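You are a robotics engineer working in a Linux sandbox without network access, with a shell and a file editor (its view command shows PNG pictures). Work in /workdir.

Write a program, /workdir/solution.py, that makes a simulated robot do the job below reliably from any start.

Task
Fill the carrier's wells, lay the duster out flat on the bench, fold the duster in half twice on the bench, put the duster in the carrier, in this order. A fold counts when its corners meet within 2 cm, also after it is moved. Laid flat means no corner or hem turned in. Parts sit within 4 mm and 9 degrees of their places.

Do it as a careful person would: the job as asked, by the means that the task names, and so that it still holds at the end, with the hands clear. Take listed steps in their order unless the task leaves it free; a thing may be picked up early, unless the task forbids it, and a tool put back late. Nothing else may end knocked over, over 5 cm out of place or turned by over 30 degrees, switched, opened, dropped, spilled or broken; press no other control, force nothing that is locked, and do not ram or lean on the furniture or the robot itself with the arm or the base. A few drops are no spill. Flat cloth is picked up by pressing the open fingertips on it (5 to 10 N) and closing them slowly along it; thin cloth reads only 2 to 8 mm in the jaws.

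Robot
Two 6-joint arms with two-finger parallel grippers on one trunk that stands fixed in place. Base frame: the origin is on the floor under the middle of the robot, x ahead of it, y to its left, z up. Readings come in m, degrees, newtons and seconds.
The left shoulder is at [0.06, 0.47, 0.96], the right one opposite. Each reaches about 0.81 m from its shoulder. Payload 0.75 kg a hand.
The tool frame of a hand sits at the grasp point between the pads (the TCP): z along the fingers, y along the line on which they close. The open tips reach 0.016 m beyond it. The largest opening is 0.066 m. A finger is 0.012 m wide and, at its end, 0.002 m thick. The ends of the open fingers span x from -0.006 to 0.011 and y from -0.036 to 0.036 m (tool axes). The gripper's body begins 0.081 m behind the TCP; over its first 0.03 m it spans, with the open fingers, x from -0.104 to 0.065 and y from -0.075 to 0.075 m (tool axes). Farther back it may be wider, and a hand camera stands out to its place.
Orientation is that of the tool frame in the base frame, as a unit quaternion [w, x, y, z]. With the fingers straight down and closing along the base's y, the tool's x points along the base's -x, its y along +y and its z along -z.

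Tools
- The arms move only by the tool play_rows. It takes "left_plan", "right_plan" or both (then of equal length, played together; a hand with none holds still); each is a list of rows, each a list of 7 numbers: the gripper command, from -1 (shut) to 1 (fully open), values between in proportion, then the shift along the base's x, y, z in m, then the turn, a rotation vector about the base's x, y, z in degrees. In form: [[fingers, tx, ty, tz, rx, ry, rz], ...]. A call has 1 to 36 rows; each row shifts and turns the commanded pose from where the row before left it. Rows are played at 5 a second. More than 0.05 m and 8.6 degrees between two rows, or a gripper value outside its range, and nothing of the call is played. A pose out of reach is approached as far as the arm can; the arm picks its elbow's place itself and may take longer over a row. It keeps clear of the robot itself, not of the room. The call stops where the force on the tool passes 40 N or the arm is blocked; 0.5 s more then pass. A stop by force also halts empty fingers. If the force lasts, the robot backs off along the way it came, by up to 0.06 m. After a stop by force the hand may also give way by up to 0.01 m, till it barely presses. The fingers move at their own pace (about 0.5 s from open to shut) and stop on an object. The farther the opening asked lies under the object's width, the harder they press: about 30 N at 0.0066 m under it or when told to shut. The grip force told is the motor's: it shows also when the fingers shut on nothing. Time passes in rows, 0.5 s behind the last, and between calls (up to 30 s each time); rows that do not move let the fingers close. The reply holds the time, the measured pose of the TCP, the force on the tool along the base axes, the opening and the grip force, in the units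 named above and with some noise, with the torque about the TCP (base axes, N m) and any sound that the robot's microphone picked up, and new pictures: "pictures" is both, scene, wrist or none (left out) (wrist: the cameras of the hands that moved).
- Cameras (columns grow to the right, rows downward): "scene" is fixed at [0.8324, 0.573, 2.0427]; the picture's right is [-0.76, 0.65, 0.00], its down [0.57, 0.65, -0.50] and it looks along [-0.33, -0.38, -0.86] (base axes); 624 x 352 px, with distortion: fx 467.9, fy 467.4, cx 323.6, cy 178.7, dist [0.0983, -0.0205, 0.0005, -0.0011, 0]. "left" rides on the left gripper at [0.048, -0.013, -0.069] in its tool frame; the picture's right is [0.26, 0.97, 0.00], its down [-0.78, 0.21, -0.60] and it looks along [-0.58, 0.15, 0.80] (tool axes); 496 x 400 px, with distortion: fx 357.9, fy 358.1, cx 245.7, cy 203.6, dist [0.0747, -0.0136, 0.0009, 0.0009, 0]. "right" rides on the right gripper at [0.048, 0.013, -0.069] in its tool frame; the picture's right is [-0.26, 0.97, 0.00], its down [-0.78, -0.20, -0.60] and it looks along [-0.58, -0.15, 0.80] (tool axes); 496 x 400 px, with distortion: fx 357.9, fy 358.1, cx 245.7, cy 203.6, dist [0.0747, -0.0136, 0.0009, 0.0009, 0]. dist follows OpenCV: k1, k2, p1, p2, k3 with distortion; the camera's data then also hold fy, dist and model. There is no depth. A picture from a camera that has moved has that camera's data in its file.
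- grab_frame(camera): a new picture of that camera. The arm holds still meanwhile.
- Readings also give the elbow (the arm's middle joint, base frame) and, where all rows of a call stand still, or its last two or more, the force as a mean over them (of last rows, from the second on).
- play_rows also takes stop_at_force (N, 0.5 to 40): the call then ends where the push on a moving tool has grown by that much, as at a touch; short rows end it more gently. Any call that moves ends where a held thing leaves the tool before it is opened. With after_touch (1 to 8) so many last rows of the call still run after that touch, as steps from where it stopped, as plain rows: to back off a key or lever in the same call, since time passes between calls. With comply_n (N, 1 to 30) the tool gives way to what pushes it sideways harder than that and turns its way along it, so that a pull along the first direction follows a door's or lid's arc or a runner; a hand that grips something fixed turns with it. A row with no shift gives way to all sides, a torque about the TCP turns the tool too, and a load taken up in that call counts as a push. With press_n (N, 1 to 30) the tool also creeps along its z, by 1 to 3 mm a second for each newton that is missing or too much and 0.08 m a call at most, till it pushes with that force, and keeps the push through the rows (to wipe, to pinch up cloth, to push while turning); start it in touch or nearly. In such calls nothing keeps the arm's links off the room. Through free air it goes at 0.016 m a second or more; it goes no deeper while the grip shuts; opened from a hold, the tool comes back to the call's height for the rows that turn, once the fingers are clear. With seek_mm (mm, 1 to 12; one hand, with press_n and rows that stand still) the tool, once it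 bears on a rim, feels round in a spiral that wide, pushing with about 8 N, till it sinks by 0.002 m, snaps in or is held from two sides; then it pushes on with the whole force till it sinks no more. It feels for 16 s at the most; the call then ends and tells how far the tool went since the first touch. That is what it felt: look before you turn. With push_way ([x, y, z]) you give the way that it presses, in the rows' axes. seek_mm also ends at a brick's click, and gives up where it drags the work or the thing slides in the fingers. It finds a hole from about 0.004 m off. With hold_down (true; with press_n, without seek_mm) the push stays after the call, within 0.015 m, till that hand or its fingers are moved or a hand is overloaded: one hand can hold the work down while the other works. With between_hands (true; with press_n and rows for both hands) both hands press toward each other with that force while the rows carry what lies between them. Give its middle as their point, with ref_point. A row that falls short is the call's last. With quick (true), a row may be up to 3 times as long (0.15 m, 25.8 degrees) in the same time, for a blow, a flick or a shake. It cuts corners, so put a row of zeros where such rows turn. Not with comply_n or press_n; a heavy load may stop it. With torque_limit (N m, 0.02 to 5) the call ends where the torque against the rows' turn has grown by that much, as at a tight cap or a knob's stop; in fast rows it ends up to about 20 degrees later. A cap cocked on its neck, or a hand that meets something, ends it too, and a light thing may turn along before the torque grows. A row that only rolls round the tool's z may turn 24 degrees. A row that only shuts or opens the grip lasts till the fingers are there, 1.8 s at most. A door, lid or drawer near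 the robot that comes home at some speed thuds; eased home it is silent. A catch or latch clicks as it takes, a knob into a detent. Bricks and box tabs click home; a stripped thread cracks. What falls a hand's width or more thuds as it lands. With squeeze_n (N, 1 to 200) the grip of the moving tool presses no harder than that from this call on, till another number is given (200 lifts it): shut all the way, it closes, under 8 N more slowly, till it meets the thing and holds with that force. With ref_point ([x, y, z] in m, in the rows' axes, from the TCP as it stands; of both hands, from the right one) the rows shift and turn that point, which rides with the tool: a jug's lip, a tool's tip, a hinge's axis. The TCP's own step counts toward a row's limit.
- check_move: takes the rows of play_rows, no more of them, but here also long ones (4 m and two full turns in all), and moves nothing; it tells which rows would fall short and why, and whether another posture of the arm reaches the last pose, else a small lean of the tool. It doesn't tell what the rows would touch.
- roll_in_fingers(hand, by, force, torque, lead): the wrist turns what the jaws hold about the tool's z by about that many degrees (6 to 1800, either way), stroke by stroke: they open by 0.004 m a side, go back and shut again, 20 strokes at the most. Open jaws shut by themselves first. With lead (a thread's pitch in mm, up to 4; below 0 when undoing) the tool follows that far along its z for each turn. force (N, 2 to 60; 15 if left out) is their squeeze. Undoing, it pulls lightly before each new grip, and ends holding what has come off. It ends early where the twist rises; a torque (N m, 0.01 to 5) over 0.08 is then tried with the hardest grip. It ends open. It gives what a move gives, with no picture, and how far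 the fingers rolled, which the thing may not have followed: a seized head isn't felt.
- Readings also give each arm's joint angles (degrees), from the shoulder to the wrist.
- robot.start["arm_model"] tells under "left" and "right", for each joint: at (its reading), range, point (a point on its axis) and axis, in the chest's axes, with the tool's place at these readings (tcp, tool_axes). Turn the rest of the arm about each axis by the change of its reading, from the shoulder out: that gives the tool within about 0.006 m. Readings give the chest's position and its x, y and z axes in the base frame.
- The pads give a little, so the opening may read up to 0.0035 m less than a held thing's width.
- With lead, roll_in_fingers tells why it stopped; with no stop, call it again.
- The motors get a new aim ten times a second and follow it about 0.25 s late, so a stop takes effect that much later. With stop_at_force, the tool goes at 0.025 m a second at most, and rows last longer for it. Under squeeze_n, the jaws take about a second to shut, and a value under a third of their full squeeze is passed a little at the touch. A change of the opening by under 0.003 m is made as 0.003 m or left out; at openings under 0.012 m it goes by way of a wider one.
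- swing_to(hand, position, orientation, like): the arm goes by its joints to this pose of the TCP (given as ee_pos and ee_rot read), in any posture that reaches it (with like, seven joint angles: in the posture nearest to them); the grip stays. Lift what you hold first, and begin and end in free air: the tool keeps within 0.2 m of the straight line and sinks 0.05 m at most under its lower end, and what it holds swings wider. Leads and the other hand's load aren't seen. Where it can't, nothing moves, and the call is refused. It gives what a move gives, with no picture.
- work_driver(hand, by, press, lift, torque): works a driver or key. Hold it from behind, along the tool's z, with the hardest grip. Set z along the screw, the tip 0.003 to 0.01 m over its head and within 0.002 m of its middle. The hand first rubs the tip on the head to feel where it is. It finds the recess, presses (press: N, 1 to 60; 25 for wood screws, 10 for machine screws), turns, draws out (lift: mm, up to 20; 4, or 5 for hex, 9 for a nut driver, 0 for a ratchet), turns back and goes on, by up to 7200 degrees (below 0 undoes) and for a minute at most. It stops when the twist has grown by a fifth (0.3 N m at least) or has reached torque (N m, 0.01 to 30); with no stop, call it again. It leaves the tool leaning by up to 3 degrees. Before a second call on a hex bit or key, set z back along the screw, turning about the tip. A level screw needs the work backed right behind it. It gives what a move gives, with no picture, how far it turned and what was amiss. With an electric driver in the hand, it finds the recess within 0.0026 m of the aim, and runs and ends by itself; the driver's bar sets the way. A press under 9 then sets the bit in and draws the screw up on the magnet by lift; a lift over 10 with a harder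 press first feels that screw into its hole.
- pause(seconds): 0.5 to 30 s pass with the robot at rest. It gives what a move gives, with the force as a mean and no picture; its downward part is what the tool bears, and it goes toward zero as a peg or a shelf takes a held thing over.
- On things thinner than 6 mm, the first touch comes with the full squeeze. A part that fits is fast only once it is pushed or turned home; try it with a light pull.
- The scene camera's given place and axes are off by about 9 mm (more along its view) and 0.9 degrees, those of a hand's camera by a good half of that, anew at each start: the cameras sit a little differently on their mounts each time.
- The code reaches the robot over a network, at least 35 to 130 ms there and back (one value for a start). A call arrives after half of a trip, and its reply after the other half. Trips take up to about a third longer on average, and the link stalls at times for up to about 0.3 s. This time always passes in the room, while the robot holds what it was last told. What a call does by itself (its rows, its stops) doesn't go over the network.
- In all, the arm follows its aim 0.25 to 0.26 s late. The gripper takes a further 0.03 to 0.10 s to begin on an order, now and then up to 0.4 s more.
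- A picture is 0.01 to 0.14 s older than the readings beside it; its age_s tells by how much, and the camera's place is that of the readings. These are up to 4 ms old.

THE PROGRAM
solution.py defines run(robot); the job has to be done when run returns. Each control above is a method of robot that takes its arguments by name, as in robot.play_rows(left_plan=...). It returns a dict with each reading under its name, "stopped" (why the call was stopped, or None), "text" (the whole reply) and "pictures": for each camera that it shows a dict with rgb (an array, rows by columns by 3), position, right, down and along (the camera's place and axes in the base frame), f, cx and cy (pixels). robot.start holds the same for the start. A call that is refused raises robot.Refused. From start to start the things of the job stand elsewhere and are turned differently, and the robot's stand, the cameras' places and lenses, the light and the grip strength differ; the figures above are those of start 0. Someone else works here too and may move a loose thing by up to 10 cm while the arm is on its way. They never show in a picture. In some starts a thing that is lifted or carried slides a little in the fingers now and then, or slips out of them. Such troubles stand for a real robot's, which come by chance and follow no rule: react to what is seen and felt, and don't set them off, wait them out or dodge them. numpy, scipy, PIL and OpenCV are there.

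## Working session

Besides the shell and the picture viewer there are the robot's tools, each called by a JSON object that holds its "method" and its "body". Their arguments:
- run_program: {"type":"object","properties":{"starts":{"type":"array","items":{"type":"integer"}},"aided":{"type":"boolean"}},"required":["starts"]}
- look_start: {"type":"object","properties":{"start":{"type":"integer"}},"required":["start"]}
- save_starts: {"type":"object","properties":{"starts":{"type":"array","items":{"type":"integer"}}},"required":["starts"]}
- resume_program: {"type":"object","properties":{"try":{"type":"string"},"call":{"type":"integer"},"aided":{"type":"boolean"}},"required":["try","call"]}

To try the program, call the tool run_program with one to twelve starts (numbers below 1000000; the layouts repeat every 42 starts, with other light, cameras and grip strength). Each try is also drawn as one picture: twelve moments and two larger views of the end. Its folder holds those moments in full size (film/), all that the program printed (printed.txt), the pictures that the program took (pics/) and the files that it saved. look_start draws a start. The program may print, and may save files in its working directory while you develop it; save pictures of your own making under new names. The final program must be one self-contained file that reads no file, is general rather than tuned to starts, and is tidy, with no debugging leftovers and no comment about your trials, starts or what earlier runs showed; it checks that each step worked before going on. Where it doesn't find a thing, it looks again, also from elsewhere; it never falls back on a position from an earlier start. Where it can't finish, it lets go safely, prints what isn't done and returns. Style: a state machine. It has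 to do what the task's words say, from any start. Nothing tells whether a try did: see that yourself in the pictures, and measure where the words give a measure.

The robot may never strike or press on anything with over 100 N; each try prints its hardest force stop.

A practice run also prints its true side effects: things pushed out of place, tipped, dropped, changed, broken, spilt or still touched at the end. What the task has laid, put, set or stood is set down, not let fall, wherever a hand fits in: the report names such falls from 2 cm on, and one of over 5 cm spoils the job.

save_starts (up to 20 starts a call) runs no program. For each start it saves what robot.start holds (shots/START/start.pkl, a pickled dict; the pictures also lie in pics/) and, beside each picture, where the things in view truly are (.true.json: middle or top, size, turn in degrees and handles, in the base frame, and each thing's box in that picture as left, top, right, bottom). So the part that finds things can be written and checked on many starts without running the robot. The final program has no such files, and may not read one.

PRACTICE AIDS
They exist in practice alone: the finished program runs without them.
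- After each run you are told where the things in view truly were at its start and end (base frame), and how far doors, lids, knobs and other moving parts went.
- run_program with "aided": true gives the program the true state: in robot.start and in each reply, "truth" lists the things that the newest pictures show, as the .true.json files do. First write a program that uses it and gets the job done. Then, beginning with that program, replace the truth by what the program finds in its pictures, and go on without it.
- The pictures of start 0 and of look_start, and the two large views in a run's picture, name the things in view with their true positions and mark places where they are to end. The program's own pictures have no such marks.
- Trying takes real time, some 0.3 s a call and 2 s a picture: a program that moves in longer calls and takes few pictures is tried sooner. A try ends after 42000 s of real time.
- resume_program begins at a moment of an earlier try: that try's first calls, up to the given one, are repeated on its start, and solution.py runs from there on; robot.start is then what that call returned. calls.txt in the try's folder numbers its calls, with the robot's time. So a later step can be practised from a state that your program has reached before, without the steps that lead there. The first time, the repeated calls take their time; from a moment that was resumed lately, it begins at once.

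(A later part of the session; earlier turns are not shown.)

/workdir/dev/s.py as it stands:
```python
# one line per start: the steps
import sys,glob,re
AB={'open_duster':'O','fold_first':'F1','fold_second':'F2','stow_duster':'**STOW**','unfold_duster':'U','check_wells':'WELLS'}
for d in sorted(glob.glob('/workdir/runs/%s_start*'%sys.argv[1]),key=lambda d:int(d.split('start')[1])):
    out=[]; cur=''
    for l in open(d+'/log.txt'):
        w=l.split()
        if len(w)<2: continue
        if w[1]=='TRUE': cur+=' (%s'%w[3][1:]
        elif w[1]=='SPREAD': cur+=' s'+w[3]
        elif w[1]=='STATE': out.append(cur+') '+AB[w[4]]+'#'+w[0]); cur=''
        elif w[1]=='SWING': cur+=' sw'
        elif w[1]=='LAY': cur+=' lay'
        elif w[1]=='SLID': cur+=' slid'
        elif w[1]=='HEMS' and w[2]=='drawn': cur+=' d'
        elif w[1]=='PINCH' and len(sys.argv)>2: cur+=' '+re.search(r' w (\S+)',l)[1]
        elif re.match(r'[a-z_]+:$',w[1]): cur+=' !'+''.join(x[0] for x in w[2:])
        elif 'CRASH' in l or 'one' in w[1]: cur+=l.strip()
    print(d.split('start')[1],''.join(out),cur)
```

```bash
cd /workdir/dev; sed -n 900,980p e_cloth.py; python3 s.py 219 1 | cut -c1-1500
```

```text
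        tips = [tip for tip in outline.tips() if hands.overhang(tip.point) < 0]
        pairs, best = [], (np.inf, None, None, None)
        for (first, one), (second, two) in itertools.permutations(zip(tips, self.doubts(outline, tips)), 2):
            across = second.point - first.point
            pairs.append((one + two + 40 * outline.bulge(first, second) + 0.5 * (1 - unit(across)[1])
                          + max(3 * (SIDE - length(across)), 40 * (length(across) - SIDE - 0.01)), first, second))
        for cost, first, second in sorted(pairs, key=lambda pair: pair[0]):
            if cost > best[0]:
                break
            right = taking(hands.right, first, second)
            if right is not None and second.point[1] - first.point[1] > 0.08 \
                    and taking(hands.left, second, first, hand_solid(right, 0.035)) is not None:
                return cost, first, second, None
            drags = [(first, meeting)] if length(first.point - meeting) > 0.07 else []
            drags += [(second, first.point + 0.29 * way(70))] * (right is not None)
            for tip, goal in drags:
                total = cost + detour + 50 * max(outline.depth(np.linspace(tip.point, goal, 9)).max() - 0.025, 0)
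                tools = hands.dragging(tip, goal, unit(outline.middle - goal)) if total < best[0] else None
                if tools is not None:
                    best = total, first, second, tools
        return best

    def step(self, outline):
        hands = self.hands
        if self.best and outline.area > 1.15 * self.best:
            self.fruitless = 0
        self.best = max(self.best, outline.area)
        cost, first, second, drag = self.choose(outline) if self.fruitless < 5 else (np.inf, None, None, None)
        print('   CHOICE %.1f' % cost, first and (int(first.angle), int(second.angle), drag and drag[0][:2, 3]))  # DEV
        if cost > 4 and self.fruitless < 5 and hands.overhang(outline.rim).max() > 0:
            self.fruitless += 1
            return hands.draw_in(outline)
        if cost > 11:
            self.begin()
            self.head = hands.fetch(outline)
            return
        self.marks, self.head = self.marks + [(first.point, 1.2), (second.point, 1.2)], None
        self.fruitless += 1
        if drag is not None:
            hands.slide(hands.left, drag, 0)
            self.marks = [(apply(drag[-1], TIP), -1.5)]
            return
        self.fruitless += outline.area < 0.7 * SIDE ** 2
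        hands.take_hem(first, second)
        span = hands.hang_up()
        near_hem = np.cross(first.inward + second.inward, second.point - first.point)[2] > 0
        swing = near_hem and self.swings < 2 and (cost < 3.5 or outline.area > 0.7 * SIDE ** 2) and span > hands.whole_hem - 0.02
        self.swings = self.swings + 1 if swing else 0
        (hands.swing_out if swing else hands.lay_away)(span)
        self.marks = [(at_height(arm.tip, BENCH), 1.5) for arm in hands.rig.arms]
144  (.24) O#203 slid (.33) O#215 2.9 0.0 1.6 d lay (.0) F1#265 1.9 1.6 d s11 s0 (.51) F2#316 4.3 s14 s16 (.27) **STOW**#346 slid s21 s11 (.27) **STOW**#358 65.8 4.3 s5 s7 (.27) WELLS#378 381 Done.
146  (.24) O#224 slid (.34) O#234 2.2 1.7 d lay (.95) O#277 2.1 0.0 1.8 sw (.98) F1#327 2.0 1.4 d s5 s0 (.51) F2#376 slid s7 s0 (.51) F2#392 6.7 s18 (.26) U#418 2.4 (.41) U#434 2.2 (.49) F1#448 1.5 1.8 d s7 s0 (.52) F2#495 7.4 s9 s17 (.27) **STOW**#523 slid s11 s11 (.27) **STOW**#535 65.9 3.6 s7 s7 (.26) WELLS#557 560 Done.
149  !tccsootf (.24) O#226 slid (.31) O#234 2.1 2.1 d lay (.99) F1#276 2.1 1.8 d s45 (.51) U#325 9.0 (.6) F1#343 2.1 1.8 d d d sw !tdlhdnls (.0) F1#433 1.8 1.8 d s6 s5 (.51) F2#480 6.0 s7 s20 (.26) **STOW**#508 slid s5 s18 (.26) **STOW**#520 66.0 3.9 s4 s2 (.25) WELLS#542 545 Done.
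150  (.24) O#228 slid (.31) O#238 2.5 1.9 d lay (.0) F1#280 1.9 1.5 d d s14 s9 (.52) F2#348 slid s13 s8 (.51) F2#364 3.4 !tfgnghotd s12 s9 (.51) F2#391 2.5 !tfgnghotd s14 s7 (.5) F2#418 2.8 (.27) U#444 2.2 (.39) U#458 2.2 (.47) U#472 slid (.47) O#486 2.2 1.5 d lay (.74) O#528 2.2 1.5 sw (.0) O#563 !thdngttd (.0) O#582 slid (.93) O#594 !thdngttd (.93) O#611 1.5 1.2 d lay (.0) O#650 slid (.93) O#665 2.5 (.36) O#680  1.9 2.5 sw
151  (.24) O#182 slid (.32) O#192 1.9 0.6 1.6 d lay (.99) F1#248 1.3 1.3 d s11 s10 (.52) F2#299 4.8 s9 s18 (.27) **STOW**#329 slid s11 s19 (.27) **STOW**#343 65.9 4.2 s5 s11 (.27) WELLS#363 366 Done.
152  (.24) O#192 slid (.32) O#202 2.4 0.0 0.0 1.8 d lay (.9) O#269 2.8 1.8 sw (.99) F1#306 2.1 1.8 d s20 s0 (.51) F2#356 slid s13 s0 (.53) F2#372 6.6 s9 s21 (.27) **STOW**#400 slid s7 s19 (.27) **STOW**#414 65.8 4.6 (.27) U#430 0.0 2.8 (.25) O#458 slid (.24) O#470 3.8 2.4 d lay (.5) O#517 slid (.51) O#527 1.8 1.0 1.8 d lay (.76) O#579 1.8 1.8 sw (.0) F1#616 2.1 1.8 d s26 s6 (.52) F2#663 slid s26 s6 (.51) F2#679  4.9
153  (.24) O#185 slid (.32) O#193 0.0 2.3 0.0 1.8 d lay (.99) F1#259 2.1 0.0 1.8 d s28 s0 (.52) F2#317 2.6 !tfgnghotd s35 s0 (.5) F2#346 3.1 !tfgnghotd s35 s0 (.5) F2#375 3.4 (.25) U#399 3.1 (.46) O#414 2.6 0.0 0.0 0.0 !tfgnhotd (.46) O#474 2.3 0.0 0.0 0.0 !tfgnhotd (.46) O#537 2.9 1.8 d lay (.58) O#577 2.6 2.1 d lay (.79) O#617 1.8 1.6 sw (.0) F1#652 1.8 1.6 d s15 s7 (.52) F2#702  11.4 !alotdsb
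154  (.24) O#228 slid (.31) O#238 2.2 0.0 1.9 d lay (.98) F1#290 1.0 1.7 1.7 d s5 s5 (.52) F2#354 5.0 s10 s18 (.26) **STOW**#382 slid s12 s20 (.27) **STOW**#396 65.5 3.8 s5 s18 (.26) WELLS#418 421 Done.
155  !apioor !tfpinlwiws !tfmtfp (.24) O#313 slid (.32) O#323 2.5 0.1 2.0 d lay (.97) F1#377 2.0 1.5 d s15 s18 (.52) F2#425 8.0 s13 s18 (.27) **STOW**#453 slid s17 s0 (.27) **STOW**#467 65.7 0.0 !tfgnhotd s13 s8 (.27) **STOW**#488 65.9 0.0 !tfgnhotd s14 s6 (.26) **STOW**#509 65.7 0.0 !tfgnhotd s14 s13 (.26) **STOW**#528 65.9 0.0 !tfgnhotd s14 s4 (.26) **STOW**#547 slid s13 s3 (.25) **STOW**#561 65.8 0.0 !tfgnhotd s15 s0 (.27) U#582 2.2 (.43) O#597 2.0 2.1 sw (.3) O#630 slid (.31) O#640  2.8 2.0 d lay
156  (.24) O#221 slid (.32) O#231 9.2 1.3 d lay (.97) F1#272 1.3 1.3 d s12 s21 (.52) F2#323 6.3 s9 s12 (.27) **STOW**#351 slid s9 s6 (.27) **STOW**#365 66.0 4.3 s3 s6 (.25) WELLS#385 388 Done.
157  !thpsootf !thpsootf (.24) O#250 slid (.32) O#262 0.0 1.2 1.6 d lay (.98) F1#314 2.0 1.2 d d s19 s19 (.52) F2#380 slid s20 s9 (.51) F2#396 10.0 !alotdsb s16 s8 (.52) F2#427 3.2 !tfgnghotd s11 s8 (.51) F2#456 slid s10 s8 (.51) F2#474 2.8 !tfgnghotd s8 s7 (.52) F2#503 2.8 !tfgnghotd s17 s7 (.5) F2#532 slid s20 s7 (.51) U#550 7.6 (.63) F1#568 2.4 1.2 d s39 (.5) U#613 2.0 (.61) F1#629 1.6 1.6 d s9 s0 (.51) F2#678 4.8 s24 (.27) U#704  0.0 0.0 0.0 0.0 !tfgnhotd
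158  (.24) O#197 slid (.33) O#205 1.9 1.9 d lay (.86) O#248 1.9 0.9 1.2 sw (.25) O#297 slid (.26) O#307 slid (.26) O#317 slid (.25) O#327 slid (.26) O#337 2.8 (.46) O#354 slid (.46) O#364 slid (.45) O#374 2.5 !thdngttd (.47) O#400 2.8 1.5 d lay !apioor d lay !apioor (.57) O#453 1.5 1.2 d lay (.98) O#495 slid (.94) O#509 1.5 1.9 sw (.0) F1#544 1.5 1.2 d s7 s6 (.51) F2#591 slid s8 s6 (.52) F2#609 5.9 s10 s40 (.26) U#639 1.9 (.37) U#655  0.0 2.5
```

```bash
cd /workdir/dev; cat t89.py | head -50; ls /workdir; ls /workdir/runs 2>/dev/null | tail -15
```

```text
# all survey pictures of some tries, a row or two each
import sys,glob,cv2,numpy as np,os
rows=[]; N=int(sys.argv[1]); S=1600//N
for r in sys.argv[2:]:
    r,*cut=r.split(':'); ims=[]
    for f in sorted(glob.glob('/workdir/runs/%s/top_*.png'%r.replace('_','_start')))[slice(*map(int,cut)) if cut else slice(None)]:
        im=cv2.resize(cv2.imread(f),(S,S),interpolation=cv2.INTER_AREA); cv2.putText(im,r[4:]+':'+os.path.basename(f)[5:-4],(2,12),0,0.4,(0,0,255),1); ims.append(im)
    ims+=[ims[0]*0]*(-len(ims)%N); rows+=[np.hstack(ims[i:i+N]) for i in range(0,len(ims),N)]
cv2.imwrite('v.png',np.vstack(rows))
ck
dev
pics
runs
shots
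solution.py
start0
218_start147
218_start148
218_start149
219_start144
219_start146
219_start149
219_start150
219_start151
219_start152
219_start153
219_start154
219_start155
219_start156
219_start157
219_start158
```

```bash
cd /workdir/dev; python3 t89.py 10 219_150 219_152 219_153 219_155 219_157 219_158; ls ../runs/219_start150 | head -80 | tr '\n' ' '
```

```text
calls.txt ck film film.png log.txt near_0241_tip.png near_0249_tip.png near_0283_tip.png near_0291_tip.png near_0308_hem.png near_0309_hem.png near_0311_hem.png near_0312_hem.png near_0314_hem.png near_0315_hem.png near_0317_hem.png near_0327_hem.png near_0328_hem.png near_0330_hem.png near_0332_hem.png near_0346_spread.png near_0348_spread.png near_0362_spread.png near_0364_spread.png near_0370_watch.png near_0389_spread.png near_0391_spread.png near_0397_watch.png near_0416_spread.png near_0418_spread.png near_0424_watch.png near_0434_watch.png near_0489_tip.png near_0497_tip.png near_0531_tip.png near_0539_tip.png near_0566_tip.png near_0597_tip.png near_0614_tip.png near_0622_tip.png near_0683_tip.png near_0691_tip.png outl pics printed.txt solution.py top_0228_None.png top_0238_None.png top_0280_0.png top_0348_1.png top_0364_1.png top_0391_1.png top_0418_1.png top_0444_None.png top_0458_None.png top_0472_None.png top_0486_None.png top_0528_None.png top_0563_None.png top_0582_None.png top_0594_None.png top_0611_None.png top_0650_None.png top_0665_None.png top_0680_None.png views 
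```

View /workdir/dev/v.png

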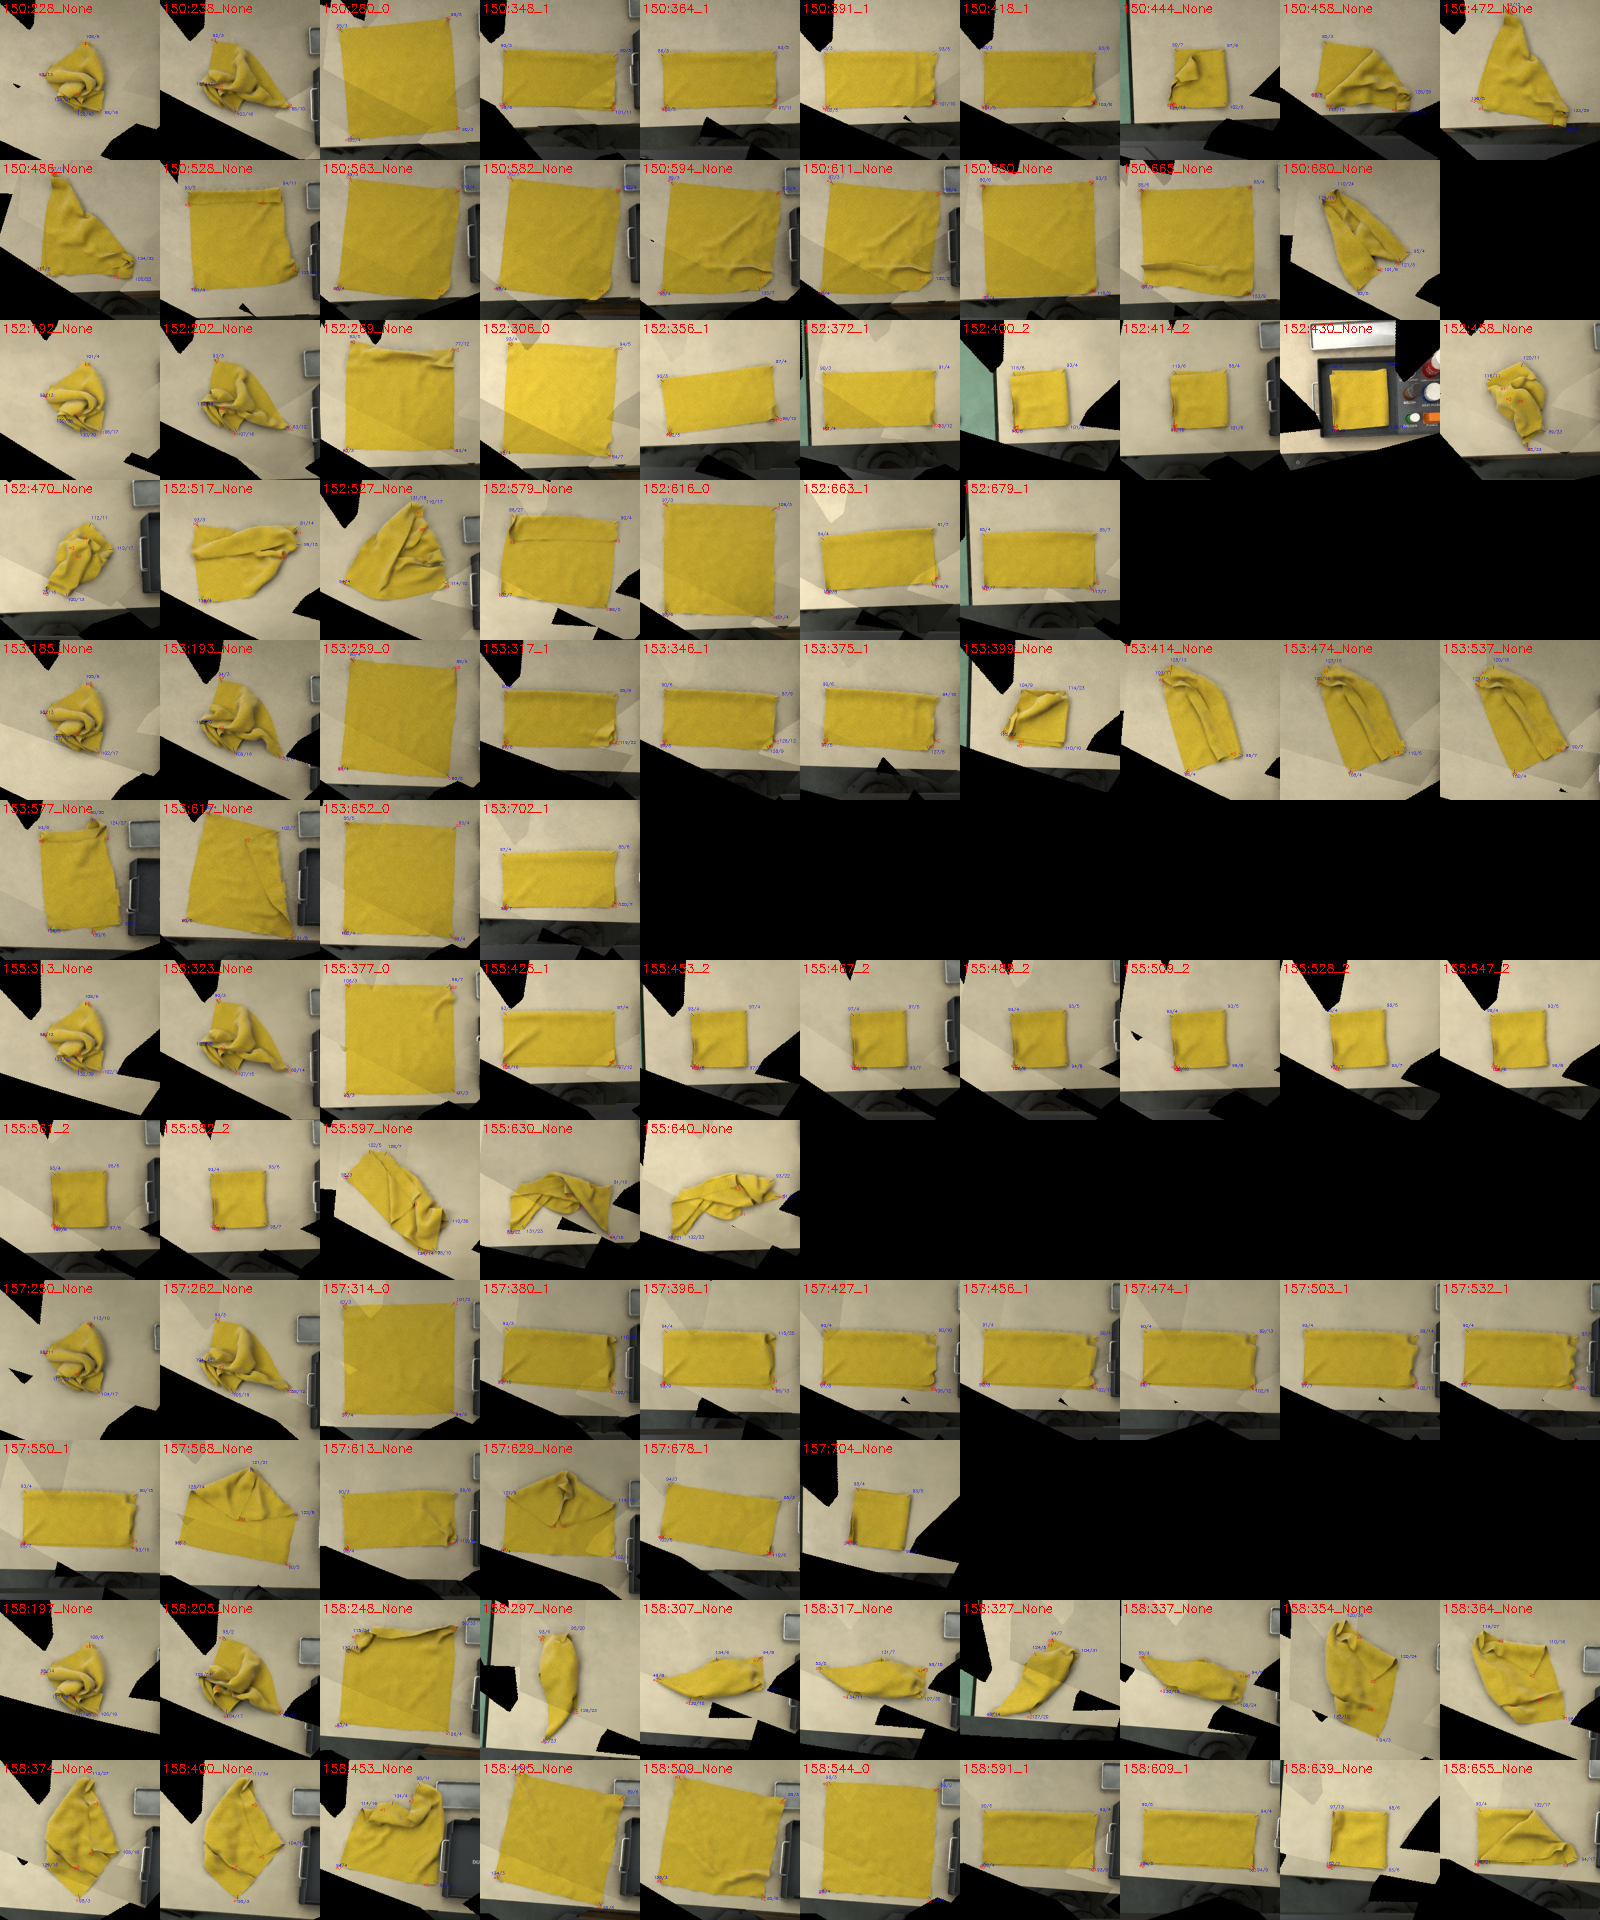

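```bash
cd /workdir/runs; grep -n "SHAPE\|SPREAD\|CHECK\|stow" 219_start152/log.txt | sed -n 14,32p | cut -c1-250; echo; grep -n "PINCH\|EDGE" 219_start155/log.txt | sed -n 6,30p | cut -c1-220; echo; grep -h "PINCH under" 219_start1{44,46,49,51,52,54,56}/log.txt | cut -c1-220
```

```text
172:400 STATE folds 2 stow_duster t=665
174:410    SHAPE area 0.0294 sides [166. 174. 179. 168.] corners [ -6.  -2. -14.  -5.] strays [-4. -6. -8. -2.] [3. 7. 4. 2.] at [ 0.3346 -0.033 ]
176:412    SPREAD 3 7
178:414    SPREAD 2 19
180:414 STATE folds 2 stow_duster t=690
186:428 STACK stowed max 18 xy 16 [ 343 -189    5] rel [-2  0  4] [-13  -3   8] [-15  -6   8]
187:430    SHAPE area 0.0302 sides [168. 174. 184. 168.] corners [-5. -2. -8. -6.] strays [-4. -1. -5. -2.] [3. 7. 3. 2.] at [ 0.3429 -0.3555]
197:458    SHAPE area 0.0267 sides [155. 160. 256. 137.] corners [  0. -26. -19. -14.] strays [-22. -18. -11. -12.] [17.  2. 12. 17.] at [0.3962 0.0271]
202:470    SHAPE area 0.0258 sides [156. 178. 265. 107.] corners [ -4. -16. -47.  -7.] strays [-12. -38. -38.  -3.] [15.  4. 11. 20.] at [0.3283 0.0389]
238:517    SHAPE area 0.0560 sides [249. 357. 229. 188.] corners [-15. -34. -13. -16.] strays [-26. -17. -11. -11.] [13. 12.  8.  5.] at [0.4454 0.1026]
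243:527    SHAPE area 0.0587 sides [303. 307. 145. 257.] corners [-33. -20. -27. -11.] strays [-24. -23. -20. -23.] [10.  4. 22.  6.] at [ 0.4311 -0.1038]
273:579    SHAPE area 0.0851 sides [276. 329. 244. 335.] corners [ -6.  -9.  -5. -13.] strays [ -3.  -8. -10.  -4.] [4. 4. 3. 3.] at [0.3488 0.0169]
294:616    SHAPE area 0.1102 sides [333. 334. 330. 329.] corners [-5. -6. -5. -3.] strays [-3. -3.  0. -2.] [4. 3. 3. 4.] at [ 0.2884 -0.0059]
324:659    SHAPE area 0.0570 sides [170. 336. 166. 342.] corners [-13.  -6.  -5.  -3.] strays [-10.  -4.  -2.  -2.] [8. 3. 2. 6.] at [ 0.3258 -0.0372]
326:661    SPREAD 0 26
328:663    SPREAD 3 6
332:675    SHAPE area 0.0567 sides [169. 337. 165. 338.] corners [-13.  -5.  -3.  -3.] strays [-7. -5. -2. -1.] [5. 4. 3. 6.] at [0.2982 0.0257]
334:677    SPREAD 0 26
336:679    SPREAD 3 6

152:427    EDGE 0.0000 0.0015
153:429    EDGE -0.0005 0.0010
154:437    PINCH l t=721 tip [0.353 0.045 0.761] lean 1 str 0.86 F [ 3.1 -5.2 -3.3] w 8.0  
176:470    EDGE 0.0010 -0.0010
177:475    PINCH under r t=792 tip [0.395 0.091 0.769] lean 44 str 0.87 F [-6.6 -8.9  8.5] w 65.7 miss [-0.  1.  1.] 
178:476    PINCH r t=795 tip [0.393 0.064 0.752] lean 44 str 0.84 F [ 4.4  6.2 -4.5] w 0.0  
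187:491    EDGE 0.0018 0.0033
188:496    PINCH under r t=834 tip [0.395 0.118 0.769] lean 44 str 0.91 F [-5.6 -8.8  5.8] w 65.9 miss [-1.  1.  1.] 
189:497    PINCH r t=836 tip [0.394 0.092 0.752] lean 44 str 0.88 F [ 5.4  6.3 -4.5] w 0.0  
198:512    EDGE 0.0020 0.0033
199:517    PINCH under r t=875 tip [0.392 0.142 0.771] lean 47 str 0.94 F [-6.5 -9.4  7.7] w 65.7 miss [-1.  2.  2.] 
200:518    PINCH r t=877 tip [0.393 0.121 0.753] lean 47 str 0.91 F [ 5.9  6.9 -3.6] w 0.0  
209:531    EDGE 0.0025 0.0048
210:536    PINCH under r t=915 tip [0.395 0.171 0.772] lean 50 str 0.93 F [-5.6 -7.6  6. ] w 65.9 miss [ 1. -1.  1.] 
211:537    PINCH r t=917 tip [0.392 0.144 0.754] lean 50 str 0.89 F [ 3.8  5.9 -5.2] w 0.0  
228:564    EDGE 0.0020 0.0015
229:569    PINCH under r t=976 tip [0.398 0.092 0.769] lean 44 str 0.88 F [-5.2 -5.8  4.7] w 65.8 miss [-0.  1.  1.] 
230:570    PINCH r t=979 tip [0.399 0.067 0.753] lean 44 str 0.85 F [ 3.6  5.6 -2.7] w 0.0  
240:588    PINCH l t=1013 tip [0.336 0.08  0.765] lean 0 str 0.79 F [ 1.1 -0.3 -3.8] w 2.2  
247:606    PINCH r t=1050 tip [0.377 0.12  0.766] lean 39 str 0.94 F [ 0.2 -0.2 -3.5] w 2.0  
248:614    PINCH l t=1062 tip [0.585 0.359 0.759] lean 3 str 0.91 F [-0.2  0.2 -3.1] w 2.1  
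273:649    PINCH r t=1126 tip [0.456 0.041 0.764] lean 30 str 0.94 F [ 4.3  8.1 -3.5] w 2.8  
274:657    PINCH l t=1139 tip [0.292 0.288 0.763] lean 3 str 0.48 F [-0.5  0.4 -3.3] w 2.0  

366    PINCH under r t=595 tip [0.375 0.094 0.77 ] lean 44 str 0.86 F [-4.6 -8.1  5.6] w 65.8 miss [0. 1. 1.] 
543    PINCH under r t=904 tip [0.347 0.142 0.77 ] lean 43 str 0.92 F [-5.3 -7.5  5. ] w 65.9 miss [2. 1. 1.] 
528    PINCH under r t=814 tip [0.378 0.155 0.77 ] lean 44 str 0.94 F [-4.7 -6.4  2.9] w 66.0 miss [-0.  1.  1.] 
351    PINCH under r t=566 tip [0.378 0.061 0.77 ] lean 44 str 0.83 F [-5.2 -7.   5.4] w 65.9 miss [-0.  2.  1.] 
422    PINCH under r t=709 tip [0.415 0.028 0.771] lean 44 str 0.84 F [-5.2 -2.8  3.3] w 65.8 miss [ 1. -0.  1.] 
404    PINCH under r t=656 tip [0.414 0.097 0.769] lean 44 str 0.90 F [-5.7 -8.1  6.1] w 65.5 miss [0. 0. 1.] 
373    PINCH under r t=617 tip [0.408 0.092 0.768] lean 44 str 0.90 F [-6.3 -7.7  7.5] w 66.0 miss [-0.  2.  2.] 
```

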